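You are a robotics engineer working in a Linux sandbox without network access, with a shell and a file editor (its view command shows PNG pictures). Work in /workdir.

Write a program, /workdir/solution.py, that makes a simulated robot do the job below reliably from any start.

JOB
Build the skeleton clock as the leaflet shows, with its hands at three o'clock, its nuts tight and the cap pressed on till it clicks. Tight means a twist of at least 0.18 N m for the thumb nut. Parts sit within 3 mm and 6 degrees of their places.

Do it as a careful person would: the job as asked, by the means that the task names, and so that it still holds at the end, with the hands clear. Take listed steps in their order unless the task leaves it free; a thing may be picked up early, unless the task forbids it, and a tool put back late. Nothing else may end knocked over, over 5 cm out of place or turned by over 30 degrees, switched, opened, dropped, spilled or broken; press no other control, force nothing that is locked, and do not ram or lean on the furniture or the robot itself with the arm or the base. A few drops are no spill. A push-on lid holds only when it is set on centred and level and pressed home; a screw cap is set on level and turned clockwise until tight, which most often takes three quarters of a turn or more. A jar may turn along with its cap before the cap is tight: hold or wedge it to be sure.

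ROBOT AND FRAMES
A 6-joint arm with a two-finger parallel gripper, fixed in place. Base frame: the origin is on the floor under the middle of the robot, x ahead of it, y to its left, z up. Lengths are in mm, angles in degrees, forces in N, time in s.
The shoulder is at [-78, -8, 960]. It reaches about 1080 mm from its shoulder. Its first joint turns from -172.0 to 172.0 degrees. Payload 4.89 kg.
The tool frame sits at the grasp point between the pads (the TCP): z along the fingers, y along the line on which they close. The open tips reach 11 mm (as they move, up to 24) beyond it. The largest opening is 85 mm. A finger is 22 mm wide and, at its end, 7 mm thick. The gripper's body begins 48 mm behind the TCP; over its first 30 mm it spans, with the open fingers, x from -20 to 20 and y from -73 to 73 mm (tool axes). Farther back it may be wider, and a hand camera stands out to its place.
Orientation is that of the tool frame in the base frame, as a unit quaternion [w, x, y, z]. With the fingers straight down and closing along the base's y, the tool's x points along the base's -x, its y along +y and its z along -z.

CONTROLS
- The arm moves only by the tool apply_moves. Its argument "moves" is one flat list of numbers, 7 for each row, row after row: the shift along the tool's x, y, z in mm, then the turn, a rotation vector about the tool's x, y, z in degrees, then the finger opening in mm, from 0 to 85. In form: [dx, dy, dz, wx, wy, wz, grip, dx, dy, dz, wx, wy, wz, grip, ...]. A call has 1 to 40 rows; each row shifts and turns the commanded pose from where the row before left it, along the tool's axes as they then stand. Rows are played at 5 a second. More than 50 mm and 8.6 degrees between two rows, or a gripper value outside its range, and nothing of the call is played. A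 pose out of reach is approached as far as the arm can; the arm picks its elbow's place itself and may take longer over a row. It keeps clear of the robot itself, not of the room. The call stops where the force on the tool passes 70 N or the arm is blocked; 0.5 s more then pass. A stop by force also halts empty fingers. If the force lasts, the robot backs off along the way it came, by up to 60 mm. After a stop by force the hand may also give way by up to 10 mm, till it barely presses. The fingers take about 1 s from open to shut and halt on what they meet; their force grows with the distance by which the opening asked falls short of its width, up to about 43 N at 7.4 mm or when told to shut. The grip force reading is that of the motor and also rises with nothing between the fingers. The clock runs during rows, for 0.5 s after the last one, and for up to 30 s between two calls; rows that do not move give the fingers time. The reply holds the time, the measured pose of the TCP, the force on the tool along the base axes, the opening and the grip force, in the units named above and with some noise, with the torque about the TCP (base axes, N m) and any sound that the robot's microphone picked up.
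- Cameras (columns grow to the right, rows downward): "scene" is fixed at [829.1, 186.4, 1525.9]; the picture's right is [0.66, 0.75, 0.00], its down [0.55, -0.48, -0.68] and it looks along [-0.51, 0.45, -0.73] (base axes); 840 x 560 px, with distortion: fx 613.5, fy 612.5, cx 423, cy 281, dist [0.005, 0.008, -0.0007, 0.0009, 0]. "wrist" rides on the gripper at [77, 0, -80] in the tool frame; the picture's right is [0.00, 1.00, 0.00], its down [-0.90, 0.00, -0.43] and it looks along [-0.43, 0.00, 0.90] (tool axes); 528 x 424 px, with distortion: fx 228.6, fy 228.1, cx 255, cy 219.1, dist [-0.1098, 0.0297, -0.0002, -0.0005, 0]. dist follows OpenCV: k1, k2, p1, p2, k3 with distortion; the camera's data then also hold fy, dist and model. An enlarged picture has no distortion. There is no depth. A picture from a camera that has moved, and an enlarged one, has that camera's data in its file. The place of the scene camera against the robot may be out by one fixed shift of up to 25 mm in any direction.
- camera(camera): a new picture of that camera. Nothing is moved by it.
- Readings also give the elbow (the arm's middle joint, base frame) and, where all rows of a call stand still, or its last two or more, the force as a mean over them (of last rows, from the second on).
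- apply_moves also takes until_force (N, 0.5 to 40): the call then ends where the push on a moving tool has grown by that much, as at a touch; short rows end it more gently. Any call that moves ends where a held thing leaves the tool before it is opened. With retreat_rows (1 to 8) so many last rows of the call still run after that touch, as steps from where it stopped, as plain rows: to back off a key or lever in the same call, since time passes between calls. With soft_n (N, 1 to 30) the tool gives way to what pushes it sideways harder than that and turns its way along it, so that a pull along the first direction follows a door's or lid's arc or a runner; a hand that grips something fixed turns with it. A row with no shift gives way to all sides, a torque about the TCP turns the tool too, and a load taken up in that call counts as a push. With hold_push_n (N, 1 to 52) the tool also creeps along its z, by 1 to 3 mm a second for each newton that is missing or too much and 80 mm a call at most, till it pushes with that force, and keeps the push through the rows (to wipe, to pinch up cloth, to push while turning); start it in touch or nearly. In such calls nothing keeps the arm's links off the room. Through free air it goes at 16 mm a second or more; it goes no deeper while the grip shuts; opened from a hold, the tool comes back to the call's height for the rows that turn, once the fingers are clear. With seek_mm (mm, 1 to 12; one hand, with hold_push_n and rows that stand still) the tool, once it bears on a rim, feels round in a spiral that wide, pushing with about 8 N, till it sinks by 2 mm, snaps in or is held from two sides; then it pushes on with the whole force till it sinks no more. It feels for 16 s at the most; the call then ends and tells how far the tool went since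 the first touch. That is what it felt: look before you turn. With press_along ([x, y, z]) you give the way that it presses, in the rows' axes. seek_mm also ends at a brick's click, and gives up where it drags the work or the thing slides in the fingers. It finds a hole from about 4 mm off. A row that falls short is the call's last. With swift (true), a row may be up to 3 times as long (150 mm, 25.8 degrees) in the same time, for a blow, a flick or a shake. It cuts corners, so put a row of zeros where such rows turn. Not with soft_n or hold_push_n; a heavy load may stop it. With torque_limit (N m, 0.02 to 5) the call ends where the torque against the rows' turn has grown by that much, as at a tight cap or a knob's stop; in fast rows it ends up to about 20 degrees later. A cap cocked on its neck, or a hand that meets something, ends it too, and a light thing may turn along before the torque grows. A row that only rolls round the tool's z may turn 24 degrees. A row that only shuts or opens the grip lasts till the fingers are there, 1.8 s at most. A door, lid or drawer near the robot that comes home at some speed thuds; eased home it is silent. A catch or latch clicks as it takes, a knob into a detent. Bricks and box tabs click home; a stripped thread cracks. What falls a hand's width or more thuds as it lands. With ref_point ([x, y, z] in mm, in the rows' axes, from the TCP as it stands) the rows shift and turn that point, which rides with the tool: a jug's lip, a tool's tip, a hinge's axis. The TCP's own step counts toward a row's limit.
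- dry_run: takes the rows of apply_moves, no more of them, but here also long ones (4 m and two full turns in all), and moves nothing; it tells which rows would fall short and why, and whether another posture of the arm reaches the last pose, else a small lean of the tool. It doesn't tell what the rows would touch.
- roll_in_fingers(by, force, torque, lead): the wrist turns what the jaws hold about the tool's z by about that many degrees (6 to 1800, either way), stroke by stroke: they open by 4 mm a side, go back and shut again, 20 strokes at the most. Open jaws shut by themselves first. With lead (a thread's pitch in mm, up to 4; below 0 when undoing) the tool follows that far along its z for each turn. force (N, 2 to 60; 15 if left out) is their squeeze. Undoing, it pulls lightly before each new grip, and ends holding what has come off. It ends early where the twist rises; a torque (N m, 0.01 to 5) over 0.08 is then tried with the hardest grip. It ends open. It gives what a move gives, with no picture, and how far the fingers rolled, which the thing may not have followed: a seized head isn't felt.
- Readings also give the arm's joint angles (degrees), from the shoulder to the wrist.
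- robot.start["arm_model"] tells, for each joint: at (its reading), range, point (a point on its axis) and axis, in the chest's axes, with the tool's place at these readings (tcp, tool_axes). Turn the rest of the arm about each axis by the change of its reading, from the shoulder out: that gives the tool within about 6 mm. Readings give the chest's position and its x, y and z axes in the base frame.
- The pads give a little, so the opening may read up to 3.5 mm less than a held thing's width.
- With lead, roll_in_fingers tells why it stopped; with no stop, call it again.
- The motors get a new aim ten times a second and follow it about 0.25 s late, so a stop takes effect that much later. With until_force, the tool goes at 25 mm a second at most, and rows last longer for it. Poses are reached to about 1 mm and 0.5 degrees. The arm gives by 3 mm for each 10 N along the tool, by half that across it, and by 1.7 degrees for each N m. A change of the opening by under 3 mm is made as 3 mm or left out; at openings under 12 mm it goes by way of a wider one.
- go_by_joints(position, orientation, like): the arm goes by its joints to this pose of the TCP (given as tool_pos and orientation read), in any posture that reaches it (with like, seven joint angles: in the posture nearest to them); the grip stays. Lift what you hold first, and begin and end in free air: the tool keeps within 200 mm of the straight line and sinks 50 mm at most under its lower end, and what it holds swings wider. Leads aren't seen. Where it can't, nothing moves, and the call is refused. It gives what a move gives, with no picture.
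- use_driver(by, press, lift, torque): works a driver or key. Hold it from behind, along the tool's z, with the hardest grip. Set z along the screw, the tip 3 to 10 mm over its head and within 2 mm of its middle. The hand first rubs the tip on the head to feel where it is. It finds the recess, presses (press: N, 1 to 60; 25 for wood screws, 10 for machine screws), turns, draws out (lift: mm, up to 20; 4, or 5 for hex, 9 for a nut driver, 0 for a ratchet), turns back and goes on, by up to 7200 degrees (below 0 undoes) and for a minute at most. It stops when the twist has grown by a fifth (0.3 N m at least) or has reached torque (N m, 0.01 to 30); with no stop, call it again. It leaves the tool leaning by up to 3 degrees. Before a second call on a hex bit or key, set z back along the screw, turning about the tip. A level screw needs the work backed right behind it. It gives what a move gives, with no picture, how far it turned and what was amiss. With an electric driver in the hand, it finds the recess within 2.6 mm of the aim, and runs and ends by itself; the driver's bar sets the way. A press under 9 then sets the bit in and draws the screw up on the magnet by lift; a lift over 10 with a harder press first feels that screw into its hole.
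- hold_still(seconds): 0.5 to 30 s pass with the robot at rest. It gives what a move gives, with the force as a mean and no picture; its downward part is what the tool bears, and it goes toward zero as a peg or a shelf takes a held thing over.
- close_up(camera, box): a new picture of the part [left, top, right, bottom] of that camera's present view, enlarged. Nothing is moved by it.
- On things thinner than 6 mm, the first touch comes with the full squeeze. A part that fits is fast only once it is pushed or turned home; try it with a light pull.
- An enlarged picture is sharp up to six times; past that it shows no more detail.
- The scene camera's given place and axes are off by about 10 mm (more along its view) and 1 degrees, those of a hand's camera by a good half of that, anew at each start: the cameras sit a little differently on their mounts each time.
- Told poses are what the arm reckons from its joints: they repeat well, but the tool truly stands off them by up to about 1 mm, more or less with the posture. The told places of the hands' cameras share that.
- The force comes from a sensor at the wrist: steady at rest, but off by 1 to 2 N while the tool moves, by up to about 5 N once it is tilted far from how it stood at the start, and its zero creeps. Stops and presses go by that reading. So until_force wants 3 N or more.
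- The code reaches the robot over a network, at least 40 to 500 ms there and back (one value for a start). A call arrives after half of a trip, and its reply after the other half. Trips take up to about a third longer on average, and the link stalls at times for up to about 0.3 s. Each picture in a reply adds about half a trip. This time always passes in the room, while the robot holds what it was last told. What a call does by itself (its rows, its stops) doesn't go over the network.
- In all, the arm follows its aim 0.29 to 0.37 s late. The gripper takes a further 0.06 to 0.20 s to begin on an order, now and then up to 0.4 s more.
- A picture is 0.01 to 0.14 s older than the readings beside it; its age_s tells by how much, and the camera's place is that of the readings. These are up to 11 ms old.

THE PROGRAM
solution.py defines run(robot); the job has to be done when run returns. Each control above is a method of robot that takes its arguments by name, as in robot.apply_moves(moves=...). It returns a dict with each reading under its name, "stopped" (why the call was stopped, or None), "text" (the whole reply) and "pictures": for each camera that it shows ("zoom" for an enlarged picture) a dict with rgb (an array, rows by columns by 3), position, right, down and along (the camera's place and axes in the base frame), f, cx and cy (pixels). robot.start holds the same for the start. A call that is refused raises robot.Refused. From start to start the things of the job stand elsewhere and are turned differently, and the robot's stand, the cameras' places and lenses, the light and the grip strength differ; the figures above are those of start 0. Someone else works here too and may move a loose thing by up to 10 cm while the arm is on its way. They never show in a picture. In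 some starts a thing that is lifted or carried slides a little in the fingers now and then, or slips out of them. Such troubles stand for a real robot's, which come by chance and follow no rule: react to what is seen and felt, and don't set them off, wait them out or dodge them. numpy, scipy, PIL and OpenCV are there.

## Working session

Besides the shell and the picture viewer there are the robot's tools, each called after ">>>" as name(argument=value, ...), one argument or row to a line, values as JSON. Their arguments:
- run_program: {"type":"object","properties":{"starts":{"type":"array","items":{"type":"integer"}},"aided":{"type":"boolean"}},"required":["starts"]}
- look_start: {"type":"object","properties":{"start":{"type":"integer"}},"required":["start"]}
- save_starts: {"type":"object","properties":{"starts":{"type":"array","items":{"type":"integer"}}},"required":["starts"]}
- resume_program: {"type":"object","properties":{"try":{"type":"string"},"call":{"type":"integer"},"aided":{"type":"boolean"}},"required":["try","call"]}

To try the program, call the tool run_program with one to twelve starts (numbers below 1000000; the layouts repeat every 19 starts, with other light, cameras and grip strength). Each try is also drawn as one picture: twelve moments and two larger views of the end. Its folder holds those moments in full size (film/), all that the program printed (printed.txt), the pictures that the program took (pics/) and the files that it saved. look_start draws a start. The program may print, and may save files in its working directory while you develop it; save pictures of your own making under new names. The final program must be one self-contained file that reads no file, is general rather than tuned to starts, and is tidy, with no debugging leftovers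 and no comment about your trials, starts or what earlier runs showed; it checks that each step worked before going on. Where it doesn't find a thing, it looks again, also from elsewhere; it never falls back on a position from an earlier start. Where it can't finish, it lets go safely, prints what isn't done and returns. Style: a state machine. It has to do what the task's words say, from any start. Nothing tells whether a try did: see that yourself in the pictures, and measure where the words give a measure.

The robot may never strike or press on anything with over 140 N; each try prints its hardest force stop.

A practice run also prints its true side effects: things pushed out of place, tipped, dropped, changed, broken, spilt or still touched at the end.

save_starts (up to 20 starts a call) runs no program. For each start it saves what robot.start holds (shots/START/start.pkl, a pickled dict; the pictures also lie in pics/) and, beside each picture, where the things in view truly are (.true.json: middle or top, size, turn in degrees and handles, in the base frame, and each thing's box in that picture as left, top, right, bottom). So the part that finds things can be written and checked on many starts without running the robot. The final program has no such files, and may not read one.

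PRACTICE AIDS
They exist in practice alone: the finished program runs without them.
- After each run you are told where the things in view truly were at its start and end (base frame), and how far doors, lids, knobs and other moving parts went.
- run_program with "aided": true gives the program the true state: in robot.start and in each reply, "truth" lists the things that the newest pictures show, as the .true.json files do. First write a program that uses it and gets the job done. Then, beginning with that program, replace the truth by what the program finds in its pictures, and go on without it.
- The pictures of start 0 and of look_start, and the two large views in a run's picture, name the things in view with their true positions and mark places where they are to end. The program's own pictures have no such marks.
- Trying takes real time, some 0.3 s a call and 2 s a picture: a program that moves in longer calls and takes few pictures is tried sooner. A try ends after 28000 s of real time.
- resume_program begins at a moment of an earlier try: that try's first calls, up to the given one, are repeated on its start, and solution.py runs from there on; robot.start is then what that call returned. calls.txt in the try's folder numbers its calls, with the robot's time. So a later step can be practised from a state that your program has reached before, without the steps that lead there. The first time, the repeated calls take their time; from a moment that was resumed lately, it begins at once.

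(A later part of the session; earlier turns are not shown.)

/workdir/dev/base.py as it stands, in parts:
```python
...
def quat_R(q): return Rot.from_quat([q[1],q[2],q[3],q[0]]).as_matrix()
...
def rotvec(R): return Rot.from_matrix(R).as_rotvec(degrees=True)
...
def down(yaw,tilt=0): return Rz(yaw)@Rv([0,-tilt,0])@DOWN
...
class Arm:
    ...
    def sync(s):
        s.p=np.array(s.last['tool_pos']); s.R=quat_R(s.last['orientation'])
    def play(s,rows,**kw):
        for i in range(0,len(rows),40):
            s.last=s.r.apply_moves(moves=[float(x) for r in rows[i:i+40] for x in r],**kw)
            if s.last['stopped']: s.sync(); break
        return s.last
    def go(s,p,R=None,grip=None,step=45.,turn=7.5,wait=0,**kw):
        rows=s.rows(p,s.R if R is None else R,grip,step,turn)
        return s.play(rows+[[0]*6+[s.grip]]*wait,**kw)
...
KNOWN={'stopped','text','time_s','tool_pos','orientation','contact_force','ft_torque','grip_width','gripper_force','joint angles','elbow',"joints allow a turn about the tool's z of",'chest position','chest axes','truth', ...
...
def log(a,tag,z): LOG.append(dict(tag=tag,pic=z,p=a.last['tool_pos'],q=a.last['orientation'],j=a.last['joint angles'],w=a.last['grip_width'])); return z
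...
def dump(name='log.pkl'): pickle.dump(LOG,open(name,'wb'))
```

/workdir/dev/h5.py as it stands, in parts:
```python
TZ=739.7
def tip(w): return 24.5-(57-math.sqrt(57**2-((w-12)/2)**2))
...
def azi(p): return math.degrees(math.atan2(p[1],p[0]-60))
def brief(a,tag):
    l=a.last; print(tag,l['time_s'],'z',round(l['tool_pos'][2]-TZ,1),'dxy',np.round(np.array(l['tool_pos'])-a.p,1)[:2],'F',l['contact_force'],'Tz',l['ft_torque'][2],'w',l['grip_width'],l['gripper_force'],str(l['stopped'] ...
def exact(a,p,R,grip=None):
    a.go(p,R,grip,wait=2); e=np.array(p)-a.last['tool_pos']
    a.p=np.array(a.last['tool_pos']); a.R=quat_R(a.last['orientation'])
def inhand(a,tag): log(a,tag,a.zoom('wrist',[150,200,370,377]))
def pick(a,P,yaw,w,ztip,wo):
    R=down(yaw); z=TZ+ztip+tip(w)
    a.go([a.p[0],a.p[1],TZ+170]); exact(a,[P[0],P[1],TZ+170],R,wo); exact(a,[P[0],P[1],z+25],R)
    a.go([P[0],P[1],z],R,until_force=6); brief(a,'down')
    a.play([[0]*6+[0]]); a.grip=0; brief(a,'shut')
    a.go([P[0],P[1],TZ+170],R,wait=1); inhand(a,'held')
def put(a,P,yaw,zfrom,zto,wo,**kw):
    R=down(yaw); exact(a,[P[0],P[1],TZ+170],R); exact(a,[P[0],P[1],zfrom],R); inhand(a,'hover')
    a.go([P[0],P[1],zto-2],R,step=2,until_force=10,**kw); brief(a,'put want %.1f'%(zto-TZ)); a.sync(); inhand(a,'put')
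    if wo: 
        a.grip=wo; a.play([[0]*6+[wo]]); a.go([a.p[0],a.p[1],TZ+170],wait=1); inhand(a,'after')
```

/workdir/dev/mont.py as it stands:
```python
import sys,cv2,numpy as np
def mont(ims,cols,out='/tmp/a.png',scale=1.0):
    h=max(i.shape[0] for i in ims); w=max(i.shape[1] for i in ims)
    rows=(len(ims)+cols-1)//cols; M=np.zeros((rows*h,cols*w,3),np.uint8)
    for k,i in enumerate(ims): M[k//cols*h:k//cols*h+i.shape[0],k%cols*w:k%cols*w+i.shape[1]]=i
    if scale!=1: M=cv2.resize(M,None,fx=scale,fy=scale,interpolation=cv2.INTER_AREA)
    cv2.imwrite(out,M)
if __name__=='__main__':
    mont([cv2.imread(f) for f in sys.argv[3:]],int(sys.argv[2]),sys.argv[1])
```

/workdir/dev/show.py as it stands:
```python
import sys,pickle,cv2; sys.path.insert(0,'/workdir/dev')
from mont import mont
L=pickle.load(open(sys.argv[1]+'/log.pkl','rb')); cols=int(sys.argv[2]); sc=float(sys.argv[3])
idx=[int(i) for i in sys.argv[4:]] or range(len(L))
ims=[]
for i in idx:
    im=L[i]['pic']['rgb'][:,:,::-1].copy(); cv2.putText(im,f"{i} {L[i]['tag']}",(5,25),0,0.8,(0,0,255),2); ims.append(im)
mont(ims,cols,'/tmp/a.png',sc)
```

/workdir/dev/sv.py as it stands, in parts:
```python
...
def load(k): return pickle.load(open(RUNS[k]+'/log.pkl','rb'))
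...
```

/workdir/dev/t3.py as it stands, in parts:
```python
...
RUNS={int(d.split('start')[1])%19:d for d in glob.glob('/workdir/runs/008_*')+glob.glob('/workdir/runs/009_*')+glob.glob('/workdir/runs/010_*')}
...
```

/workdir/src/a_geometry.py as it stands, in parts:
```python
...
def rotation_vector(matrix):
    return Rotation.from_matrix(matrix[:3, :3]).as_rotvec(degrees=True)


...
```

View /tmp/a.png

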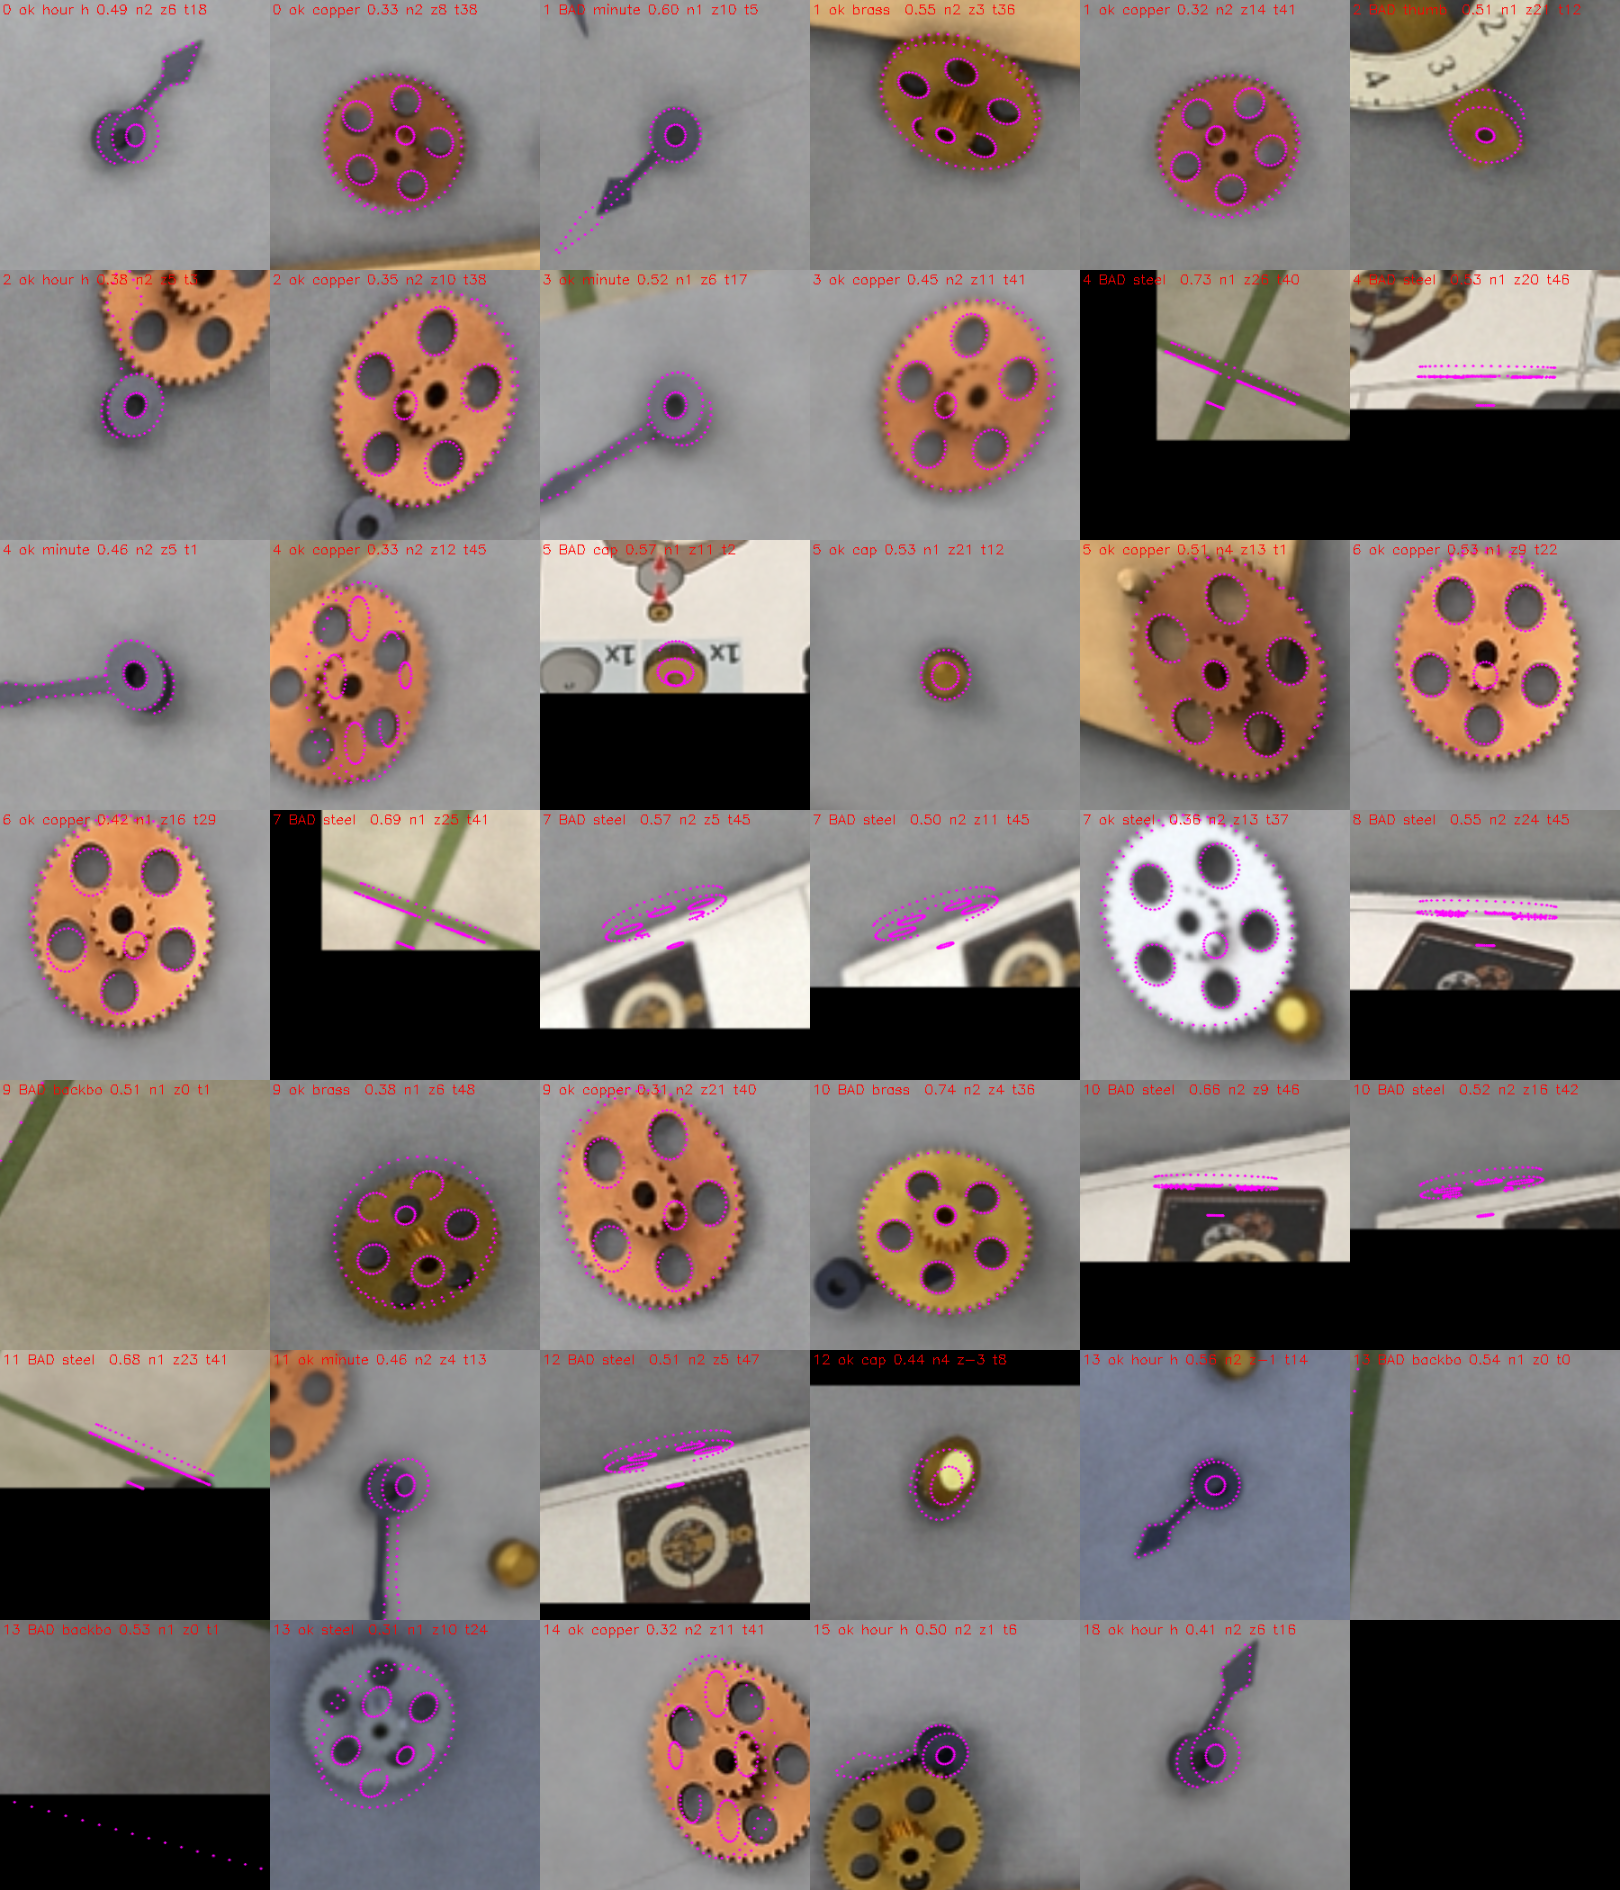

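```bash
cd /workdir; python - <<'E'
import sys; sys.path.insert(0,'/workdir/dev')
from t3 import *
for k in (0,1,5,8,13,18):
    L,S,P=pickle.load(open(RUNS[k]+'/log.pkl','rb')); O=[];M=[]
    for l in L:
        p=l['pic']; A=np.stack([p['right'],p['down'],p['along']],1); R=Rotation.from_quat(np.roll(l['q'],-1)).as_matrix()
        O.append(p['position']-(np.array(l['p'])+R@[77,0,-80])); M.append(rotation_vector(CAMERA[:3,:3].T@R.T@A))
    O=np.array(O);M=np.array(M); print(k,O.mean(0),O.std(0),M.mean(0),M.std(0))
print(O[::2]); print(L[1]['pic']['f'],L[1]['pic']['cx'],L[1]['pic']['cy'],{k:v for k,v in P['wrist'].items() if k!='rgb'})
E
cat > dev/e6.py <<'E'
def run(robot):
    robot.start=robot.hold_still(seconds=0.5); a=Arm(robot); a.grip=40.
    P=[-139,732]; R=down(azi(P)); G=np.array([*P,TZ+1+tip(56)])
    exact(a,[*P,TZ+150],R,72); exact(a,G+[0,0,30],R); a.go(G,R,until_force=6); brief(a,'down'); a.play([[0]*6+[0]]); a.grip=0; brief(a,'shut')
    a.go([*P,TZ+150],R,wait=1); inhand(a,'bell')
    put(a,B(0,108.2),83,42,27-3.3,70)
    P=[386,561]; pick(a,P,azi(P),25,4,44)
    put(a,B(0,108.2),83,60+4+4,50+4,0)
    a.go(a.p+[0,0,-1.5],wait=2); brief(a,'push')
    for k in range(14):
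        a.play([[0,0,0.05,0,0,20,0]]*8,torque_limit=0.3); brief(a,'turn%d'%k); stop=a.last['stopped']
        if stop: break
        a.play([[0]*6+[34]]+[[0,0,0,0,0,-20,34]]*8+[[0]*6+[0]])
    inhand(a,'screwed'); a.play([[0]*6+[36]]); a.grip=36; a.sync(); a.go([a.p[0],a.p[1],TZ+150])
    P=[34,565]; pick(a,P,azi(P),15,2,30)
    put(a,B(0,0),83,99+4+2,90+2,0,force=5)
    for k in range(12):
        a.play([[0,0,1.5,0,0,0,0],[0]*7]); brief(a,'press')
        if a.last['contact_force'][2]>42: break
    a.play([[0,0,-8,0,0,0,0],[0]*7]);brief(a,'back'); a.play([[0]*6+[30]]); a.grip=30; a.sync(); a.go([a.p[0],a.p[1],TZ+170]); inhand(a,'cap')
    dump()
E
cat dev/base.py dev/h5.py dev/h6.py dev/e6.py > solution.py
```

```text
0 [ 1.29  0.98 -0.75] [0.33 0.26 0.17] [-0.1   0.07 -0.01] [0.05 0.04 0.08]
1 [ 0.11  1.   -0.51] [0.16 0.26 0.19] [-0.15 -0.06 -0.04] [0.07 0.05 0.05]
5 [ 0.41 -1.2  -0.56] [0.23 0.31 0.1 ] [-0.14 -0.01 -0.12] [0.04 0.05 0.08]
8 [-1.46 -0.64 -0.85] [0.14 0.24 0.19] [-0.22  0.07  0.05] [0.06 0.05 0.05]
13 [-0.63  1.13 -0.53] [0.21 0.21 0.16] [-0.09 -0.01 -0.01] [0.02 0.05 0.07]
18 [ 1.11 -0.72 -0.58] [0.16 0.2  0.14] [-0.14  0.12  0.02] [0.06 0.03 0.04]
[[ 0.83 -0.78 -0.74]
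 [ 1.13 -0.56 -0.62]
 [ 1.28 -0.92 -0.55]
 [ 1.33 -0.87 -0.5 ]
 [ 1.2  -0.82 -0.28]
 [ 0.99 -0.34 -0.5 ]
 [ 0.98 -0.58 -0.48]
 [ 1.16 -0.96 -0.78]
 [ 1.15 -0.65 -0.75]]
409.0 263.4 342.9 {'position': array([ 470.1,  105.5, 1200.9]), 'right': array([-0.,  1.,  0.]), 'down': array([0.9 , 0.  , 0.43]), 'along': array([ 0.43,  0.  , -0.9 ]), 'f': 228.6, 'cx': 255.0, 'cy': 219.1, 'fy': 228.1, 'dist': array([-0.11,  0.03, -0.  , -0.  ,  0.  ]), 'model': 'radial', 'age_s': 0.041}
```

>>> resume_program(
  try="011_start26",
  call=60,
  aided=true,
)

```text
start 26: the program ran to its end; ended at 274 s after 86 calls; force stops 0; side effects: none; picture: runs/016_start26/film.png
truly, at the start (base frame, mm): clock backboard middle [360.0, 737.0, 790.0], turned -7.0 degrees; copper gear middle [145.0, 600.0, 748.0], turned -110.0 degrees; steel gear middle [62.0, 546.0, 751.0], turned -31.0 degrees; brass gear middle [136.0, 797.0, 769.0], turned -82.0 degrees; steel bridge middle [591.0, 608.0, 755.0], turned -17.0 degrees; clock dial middle [599.0, 744.0, 758.0], turned 71.0 degrees; hour hand middle [148.0, 679.0, 745.0], turned -25.0 degrees; minute hand middle [60.0, 681.0, 745.0], turned 162.0 degrees; clock bell middle [-139.0, 732.0, 750.0], turned 124.0 degrees; thumb nut middle [386.0, 561.0, 747.0], turned 170.0 degrees; thumb nut middle [562.0, 518.0, 747.0], turned -66.0 degrees; thumb nut middle [722.0, 627.0, 747.0], turned -176.0 degrees; brass cap middle [34.0, 565.0, 747.0], turned 154.0 degrees
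truly, at the end (base frame, mm): clock backboard middle [360.0, 737.0, 790.0], turned -7.0 degrees; copper gear middle [338.0, 669.0, 767.0], turned -126.0 degrees; steel gear middle [371.0, 680.0, 770.0], turned -7.0 degrees; brass gear middle [357.0, 713.0, 774.0], turned -83.0 degrees; steel bridge middle [358.0, 713.0, 794.0], turned -7.0 degrees; clock dial middle [599.0, 744.0, 758.0], turned 71.0 degrees; hour hand middle [148.0, 679.0, 745.0], turned -25.0 degrees; minute hand middle [60.0, 681.0, 745.0], turned 162.0 degrees; clock bell middle [370.0, 821.0, 781.0], turned 94.0 degrees; thumb nut middle [370.0, 820.0, 799.0], turned -176.0 degrees; thumb nut middle [562.0, 518.0, 747.0], turned -66.0 degrees; thumb nut middle [722.0, 627.0, 747.0], turned -176.0 degrees; brass cap middle [357.0, 713.0, 840.0], turned 149.0 degrees; dial rest middle [615.0, 684.0, 746.0], turned -17.0 degrees; peg board middle [83.0, 810.0, 752.0], turned 10.0 degrees; leaflet middle [426.0, 1043.0, 873.0], turned 3.0 degrees
e {}
turn1 155.0 z 84.9 dxy [ 0.  -0.5] F [0.7, -3.3, 0.0] Tz 0.0 w 25.2 36.2 None {}
turn2 161.6 z 84.4 dxy [ 0.  -0.8] F [0.0, -3.9, 2.0] Tz 0.0 w 25.2 36.8 None {}
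turn3 168.3 z 83.4 dxy [-0.5 -0.1] F [0.3, -3.2, 0.2] Tz 0.02 w 24.4 36.9 None {}
turn4 174.7 z 83.0 dxy [-0.1 -0.7] F [0.1, -3.7, 2.1] Tz 0.0 w 25.2 36.6 None {}
turn5 181.6 z 82.1 dxy [-0.3 -0.3] F [0.0, -4.0, 1.4] Tz 0.03 w 25.2 36.8 None {}
turn6 188.8 z 80.8 dxy [-0.2 -0.4] F [0.4, -3.1, -0.2] Tz 0.01 w 24.4 36.6 None {}
turn7 195.1 z 80.3 dxy [ 0.1 -0.6] F [0.3, -3.8, 0.4] Tz 0.04 w 25.2 36.3 None {}
turn8 201.7 z 79.5 dxy [-0.2 -0.6] F [0.5, -3.1, 0.1] Tz 0.04 w 25.2 37.0 None {}
turn9 208.2 z 78.4 dxy [-0.2 -0.5] F [0.1, -3.8, 0.2] Tz 0.02 w 24.4 36.9 None {}
turn10 214.4 z 77.6 dxy [ 0.  -0.6] F [0.4, -3.5, -0.2] Tz 0.02 w 25.2 36.6 None {}
turn11 220.6 z 77.0 dxy [-0.1 -0.6] F [-0.6, -4.2, 0.2] Tz 0.02 w 25.2 36.5 None {}
turn12 227.3 z 76.3 dxy [-0.2 -0.3] F [-0.1, -3.2, 0.0] Tz 0.02 w 24.4 36.9 None {}
turn13 233.4 z 76.2 dxy [0. 0.] F [-0.7, 0.8, 0.3] Tz -0.13 w 24.4 36.9 stopped in row 7: the torque grew by the amount asked; the c {}
down 245.3 z 26.7 dxy [ 0.2 -0.2] F [-0.4, 0.5, 0.5] Tz 0.01 w 30.4 0.0 None {}
shut 247.0 z 26.7 dxy [ 0.2 -0.2] F [0.1, 0.1, 1.0] Tz 0.0 w 14.8 36.9 None {}
put want 116.4 255.6 z 119.5 dxy [0. 0.] F [-0.1, 0.4, 1.3] Tz 0.01 w 14.8 36.7 stopped in row 8: the force on the tool changed by as much a {}
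press 257.0 z 119.4 dxy [0. 0.] F [-0.3, 0.1, 4.3] Tz 0.02 w 14.8 36.9 None {}
press 258.2 z 119.4 dxy [0.1 0.1] F [-0.6, -0.4, 6.2] Tz 0.02 w 14.8 37.2 None {}
press 259.4 z 119.3 dxy [0.2 0.1] F [-1.1, -1.0, 8.1] Tz 0.01 w 14.8 36.6 None {}
press 260.6 z 119.3 dxy [0.3 0.1] F [-1.4, -2.2, 12.2] Tz 0.02 w 14.8 37.2 None {}
press 261.8 z 119.2 dxy [0.3 0. ] F [-1.7, -2.7, 14.0] Tz 0.01 w 14.8 36.7 None {}
press 263.1 z 118.6 dxy [0.5 0. ] F [-2.0, -2.6, 16.4] Tz 0.01 w 14.8 36.4 None {}
press 264.3 z 117.9 dxy [0.6 0.4] F [-2.4, -3.4, 18.3] Tz 0.01 w 14.8 37.0 None {}
press 265.5 z 117.2 dxy [0.5 0.4] F [-0.9, -2.2, 19.0] Tz 0.01 w 14.8 36.8 None {}
press 266.7 z 116.1 dxy [0.6 0.5] F [-0.9, -2.9, 19.0] Tz 0.0 w 14.8 35.9 None {}
press 267.9 z 114.6 dxy [0.5 0.9] F [-1.6, -0.6, 18.5] Tz 0.01 w 14.8 36.3 None {}
press 269.1 z 113.4 dxy [0.7 0.8] F [-1.5, -0.8, 19.3] Tz 0.01 w 14.4 36.8 None {}
press 270.4 z 111.7 dxy [0.9 0.7] F [-1.5, -0.7, 18.9] Tz 0.01 w 14.4 36.6 None {}
back 271.6 z 111.9 dxy [0.8 0.2] F [0.0, 0.7, 3.9] Tz 0.02 w 14.4 37.1 None {}
```

```bash
cd /workdir; head -9 runs/016_start26/printed.txt | cut -c1-170; python dev/show.py runs/016_start26 4 0.7
```

```text
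down 111.9 z 20.8 dxy [0.4 0. ] F [-0.3, -0.1, 0.5] Tz 0.0 w 72.8 0.0 None {}
shut 114.2 z 20.9 dxy [0.4 0. ] F [-0.3, 0.3, 0.7] Tz 0.01 w 54.5 35.8 None {}
put want 48.1 124.7 z 52.4 dxy [0. 0.] F [0.1, 0.5, 0.9] Tz 0.01 w 54.0 34.0 stopped in row 11: the force on the tool changed by as much  {}
down 135.1 z 28.7 dxy [0.3 0.3] F [-0.2, 0.0, 0.1] Tz 0.01 w 44.0 0.1 None {}
shut 136.8 z 28.7 dxy [0.3 0.3] F [0.0, 0.2, 0.2] Tz 0.01 w 24.8 37.0 None {}
put want 78.4 144.3 z 87.9 dxy [0. 0.] F [0.4, 0.4, 1.1] Tz -0.01 w 24.8 36.9 stopped in row 5: the force on the tool changed by as much a {}
push 145.9 z 87.9 dxy [0.  0.1] F [0.8, -2.8, 2.5] Tz -0.01 w 24.8 37.5 None {}
turn0 148.3 z 87.4 dxy [ 0.  -0.1] F [0.0, -4.0, 3.9] Tz 0.04 w 24.8 36.6 None {}
turn1 155.0 z 84.9 dxy [ 0.  -0.5] F [0.7, -3.3, 0.0] Tz 0.0 w 25.2 36.2 None {}
```

View /tmp/a.png

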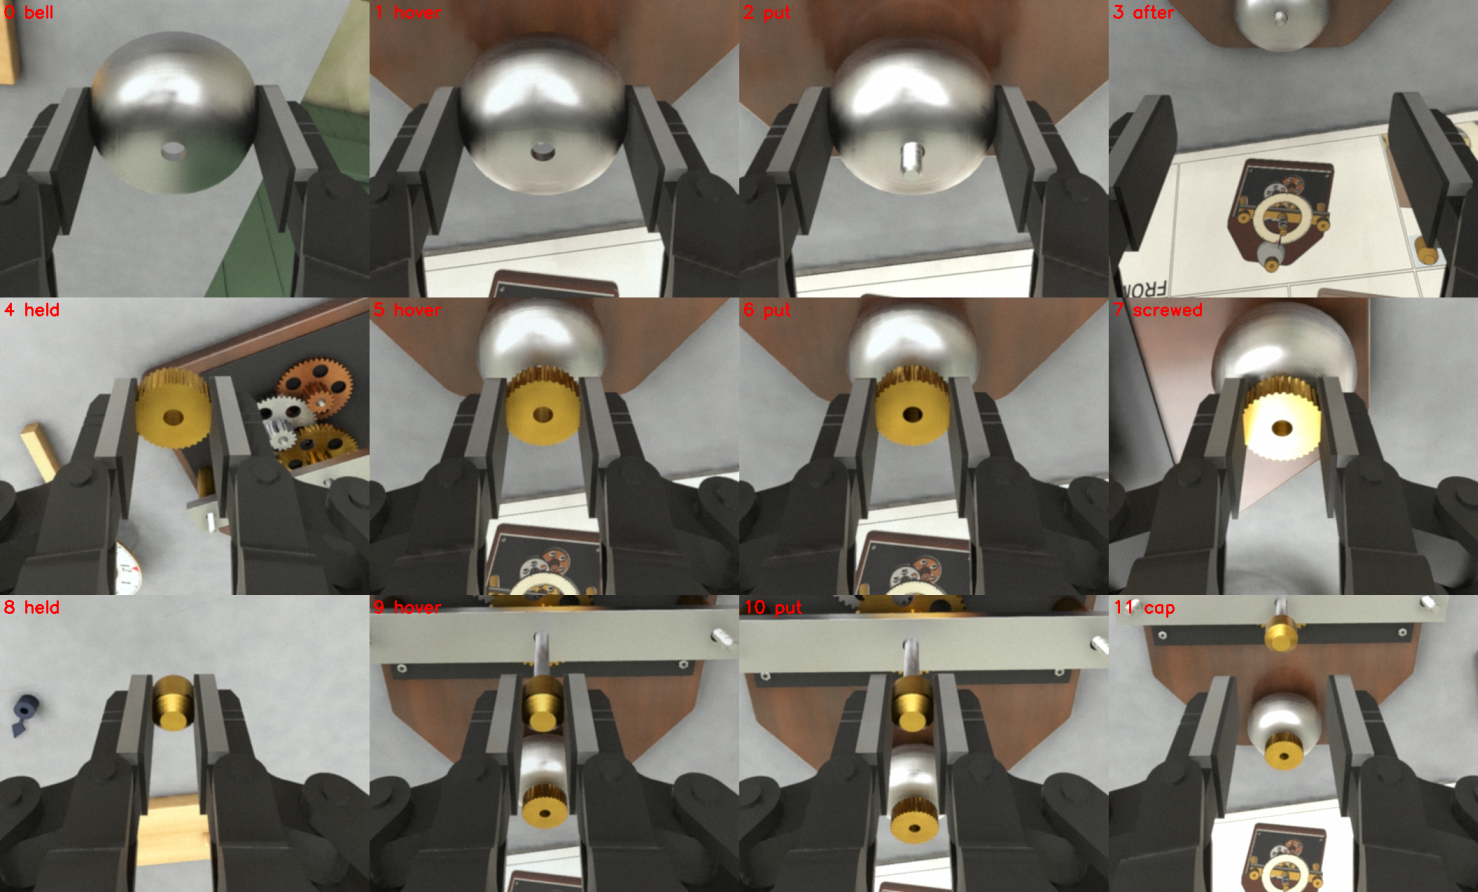

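```bash
cd /workdir; tail -4 runs/016_start26/calls.txt; cat > dev/e6.py <<'E'
def run(robot):
    robot.start=robot.hold_still(seconds=0.5); a=Arm(robot); a.grip=30.
    z0=a.last['tool_pos'][2]; a.play([[0,0,-0.14,0,0,0.14,30]]*39+[[0]*6+[30]]); print('round',a.last['tool_pos'][2]-z0,rotvec(a.R.T@quat_R(a.last['orientation']))); a.sync()
    P=B(0,0); R=down(83); exact(a,[P[0],P[1],TZ+108+24.4+6],R,0); a.go(a.p+[0,0,-10],step=1,until_force=3); brief(a,'touch')
    out=[]
    for k in range(16):
        a.play([[0,0,1.5,0,0,0,0],[0]*7]); l=a.last; out.append((round(l['tool_pos'][2]-TZ-24.4,1),l['contact_force'][2]))
        ex={k:v for k,v in l.items() if k not in KNOWN and k!='mean force'}
        if ex: print(k,ex,l['text'][-120:])
        if l['contact_force'][2]>50: break
    print(out); a.play([[0,0,-30,0,0,0,0],[0]*7]); a.sync(); a.go([a.p[0],a.p[1],TZ+150],grip=36)
    P=B(0,108.2); exact(a,[P[0],P[1],TZ+150],R); exact(a,[P[0],P[1],TZ+57+23.8],R); a.play([[0]*7]); brief(a,'grip')
    for sign in (1,-1):
        out=[]
        for k in range(12):
            a.play([[0,0,0,0,0,sign*(0.7 if k<8 else 4),0],[0]*7]); out.append((round(rotvec(R.T@quat_R(a.last['orientation']))[2],1),a.last['ft_torque'][2]))
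            if 'crack' in a.last['text']: print('CRACK')
        print([(float(x),y) for x,y in out])
    a.play([[0]*6+[36]]); a.sync(); a.grip=36; a.go([a.p[0],a.p[1],TZ+170])
E
cat dev/base.py dev/h5.py dev/h6.py dev/e6.py > solution.py
```

```text
143 271.6 s apply_moves
144 272.8 s apply_moves
145 274.0 s apply_moves
146 274.1 s close_up
```

>>> resume_program(
  try="016_start26",
  call=145,
  aided=true,
)

```text
start 26: the program ran to its end; ended at 350 s after 51 calls; force stops 0; side effects: none; picture: runs/017_start26/film.png
truly, at the start (base frame, mm): clock backboard middle [360.0, 737.0, 790.0], turned -7.0 degrees; copper gear middle [145.0, 600.0, 748.0], turned -110.0 degrees; steel gear middle [62.0, 546.0, 751.0], turned -31.0 degrees; brass gear middle [136.0, 797.0, 769.0], turned -82.0 degrees; steel bridge middle [591.0, 608.0, 755.0], turned -17.0 degrees; clock dial middle [599.0, 744.0, 758.0], turned 71.0 degrees; hour hand middle [148.0, 679.0, 745.0], turned -25.0 degrees; minute hand middle [60.0, 681.0, 745.0], turned 162.0 degrees; clock bell middle [-139.0, 732.0, 750.0], turned 124.0 degrees; thumb nut middle [386.0, 561.0, 747.0], turned 170.0 degrees; thumb nut middle [562.0, 518.0, 747.0], turned -66.0 degrees; thumb nut middle [722.0, 627.0, 747.0], turned -176.0 degrees; brass cap middle [34.0, 565.0, 747.0], turned 154.0 degrees
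truly, at the end (base frame, mm): clock backboard middle [360.0, 737.0, 790.0], turned -7.0 degrees; copper gear middle [338.0, 670.0, 767.0], turned -126.0 degrees; steel gear middle [371.0, 680.0, 770.0], turned -7.0 degrees; brass gear middle [357.0, 713.0, 774.0], turned -83.0 degrees; steel bridge middle [357.0, 713.0, 794.0], turned -7.0 degrees; clock dial middle [599.0, 744.0, 758.0], turned 71.0 degrees; hour hand middle [148.0, 679.0, 745.0], turned -25.0 degrees; minute hand middle [60.0, 681.0, 745.0], turned 162.0 degrees; clock bell middle [371.0, 821.0, 781.0], turned 11.0 degrees; thumb nut middle [370.0, 820.0, 799.0], turned -175.0 degrees; brass cap middle [34.0, 565.0, 747.0], turned 154.0 degrees; leaflet middle [426.0, 1043.0, 873.0], turned 3.0 degrees; dial rest middle [615.0, 684.0, 746.0], turned -17.0 degrees; peg board middle [83.0, 810.0, 752.0], turned 10.0 degrees
round 4.199999999999932 [0.33007785 0.47425768 5.51275849]
touch 291.1 z 128.9 dxy [ 0.2 -0.3] F [-0.5, 0.2, 0.4] Tz 0.02 w 0.0 29.8 None {}
[(102.2, 0.6), (101.1, 0.7), (99.3, 0.0), (99.2, 2.7), (99.2, 6.8), (99.1, 8.6), (99.1, 10.5), (99.1, 14.3), (99.1, 16.6), (99.1, 20.5), (99.1, 22.0), (99.1, 26.1), (99.1, 27.7), (99.1, 31.4), (99.0, 33.7), (99.0, 37.3)]
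grip 318.4 z 80.9 dxy [ 0.1 -0.1] F [-0.3, 0.1, 0.7] Tz 0.0 w 24.4 36.6 None {}
[(0.7, 0.18), (1.0, 0.24), (1.7, 0.17), (2.4, 0.23), (3.1, 0.17), (3.7, 0.23), (4.4, 0.17), (5.1, 0.29), (9.3, 0.35), (13.2, 0.38), (17.0, 0.3), (21.4, 0.24)]
[(21.3, -0.08), (20.7, -0.12), (19.9, -0.15), (19.4, -0.15), (18.5, -0.1), (17.9, -0.13), (17.0, -0.11), (16.5, -0.04), (12.5, -0.06), (8.7, -0.16), (4.9, -0.28), (0.5, -0.23)]
```

```bash
cd /workdir; cat > dev/e6.py <<'E'
def nutyaw(a):
    r=a.r.close_up(camera='wrist',box=[150,200,370,377]); t=[t for t in r['truth'] if t['name']=='thumb nut' and t['centre'][2]>780]
    return (t[0]['yaw'],t[0]['centre'][2]) if t else None
def run(robot):
    a=Arm(robot)
    P=[-139,732]; R=down(azi(P)); G=np.array([*P,TZ+1+tip(56)])
    exact(a,[*P,TZ+150],R,72); exact(a,G+[0,0,30],R); a.go(G,R,until_force=6); a.play([[0]*6+[0]]); a.grip=0
    a.go([*P,TZ+150],R,wait=1)
    put(a,B(0,108.2),83,42,27-3.3,70)
    P=[386,561]; pick(a,P,azi(P),25,3,44)
    put(a,B(0,108.2),83,60+3+3,50+4,0)
    a.go(a.p+[0,0,-1],wait=2); out=[]
    for k in range(18):
        a.play([[0,0,0.1*(i%4>0),0,0,20,0] for i in range(8)],torque_limit=0.1); stop=a.last['stopped']; out.append((round(a.last['tool_pos'][2]-TZ,1),a.last['ft_torque'][2]))
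        if stop: break
        a.play([[0]*6+[34]]+[[0,0,0,0,0,-20,34]]*8+[[0]*6+[0]])
    print(out,stop[:40]); R=quat_R(a.last['orientation'])
    for sign,steps in ((1,[1,1,2,2,4,4,8,8]),(0,[0]),(-1,[1,1,2,2,4,4,8,8,8])):
        out=[]
        for s in steps:
            if sign==0: a.play([[0]*6+[34],[0]*6+[34]]); out.append(a.last['ft_torque'][2]); a.play([[0]*7])
            else: a.play([[0,0,0,0,0,sign*s,0]])
            out.append((round(float(rotvec(R.T@quat_R(a.last['orientation']))[2]),1),a.last['ft_torque'][2],nutyaw(a)))
            if 'crack' in a.last['text']: print('CRACK')
        print(out)
    a.play([[0]*6+[36]]); a.sync(); a.grip=36; a.go([a.p[0],a.p[1],TZ+170])
    P=[34,565]; pick(a,P,azi(P),15,2,30)
    put(a,B(0,0),83,99+4+2,90+2,28,force=5)
    P=B(0,0); R=down(83); exact(a,[P[0],P[1],TZ+108+24.4+6],R,0); a.go(a.p+[0,0,-10],step=1,until_force=3)
    out=[]
    for k in range(14):
        a.play([[0,0,2,0,0,0,0],[0]*7]); l=a.last; out.append((round(l['tool_pos'][2]-TZ-24.4,1),l['contact_force'][2]))
        ex={k:v for k,v in l.items() if k not in KNOWN and k!='mean force'}
        if ex: print(k,ex,l['text'][-120:])
        if l['contact_force'][2]>50: break
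    print(out); a.play([[0,0,-45,0,0,0,0],[0]*7])
E
cat dev/base.py dev/h5.py dev/h6.py dev/e6.py | sed "s/^    l=a.last; print(tag,/    l=a.last; 0 and print(tag,/" > solution.py
```

```text
(no output)
```

>>> run_program(
  starts=[26],
  aided=true,
)

```text
start 26: the program crashed; ended at 164 s after 62 calls; force stops 0; side effects: none; picture: runs/018_start26/film.png
truly, at the start (base frame, mm): clock backboard middle [360.0, 737.0, 790.0], turned -7.0 degrees; copper gear middle [145.0, 600.0, 748.0], turned -110.0 degrees; steel gear middle [62.0, 546.0, 751.0], turned -31.0 degrees; brass gear middle [136.0, 797.0, 769.0], turned -82.0 degrees; steel bridge middle [591.0, 608.0, 755.0], turned -17.0 degrees; clock dial middle [599.0, 744.0, 758.0], turned 71.0 degrees; hour hand middle [148.0, 679.0, 745.0], turned -25.0 degrees; minute hand middle [60.0, 681.0, 745.0], turned 162.0 degrees; clock bell middle [-139.0, 732.0, 750.0], turned 124.0 degrees; thumb nut middle [386.0, 561.0, 747.0], turned 170.0 degrees; thumb nut middle [562.0, 518.0, 747.0], turned -66.0 degrees; thumb nut middle [722.0, 627.0, 747.0], turned -176.0 degrees; brass cap middle [34.0, 565.0, 747.0], turned 154.0 degrees
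truly, at the end (base frame, mm): clock backboard middle [379.0, 742.0, 790.0], turned -19.0 degrees; copper gear middle [145.0, 600.0, 748.0], turned -110.0 degrees; steel gear middle [62.0, 546.0, 751.0], turned -31.0 degrees; brass gear middle [137.0, 797.0, 769.0], turned -82.0 degrees; steel bridge middle [591.0, 608.0, 755.0], turned -17.0 degrees; clock dial middle [599.0, 744.0, 758.0], turned 71.0 degrees; hour hand middle [148.0, 679.0, 745.0], turned -25.0 degrees; minute hand middle [60.0, 681.0, 745.0], turned 162.0 degrees; clock bell middle [34.0, 738.0, 758.0], turned 120.0 degrees; thumb nut middle [388.0, 562.0, 747.0], turned 160.0 degrees; brass cap middle [34.0, 565.0, 747.0], turned 154.0 degrees; leaflet middle [426.0, 1043.0, 873.0], turned 3.0 degrees; dial rest middle [615.0, 684.0, 746.0], turned -17.0 degrees; peg board middle [83.0, 810.0, 752.0], turned 10.0 degrees
Traceback (most recent call last):
  File "solution.py", line 136, in run
    print(out,stop[:40]); R=quat_R(a.last['orientation'])
              ~~~~^^^^^
TypeError: 'NoneType' object is not subscriptable
```

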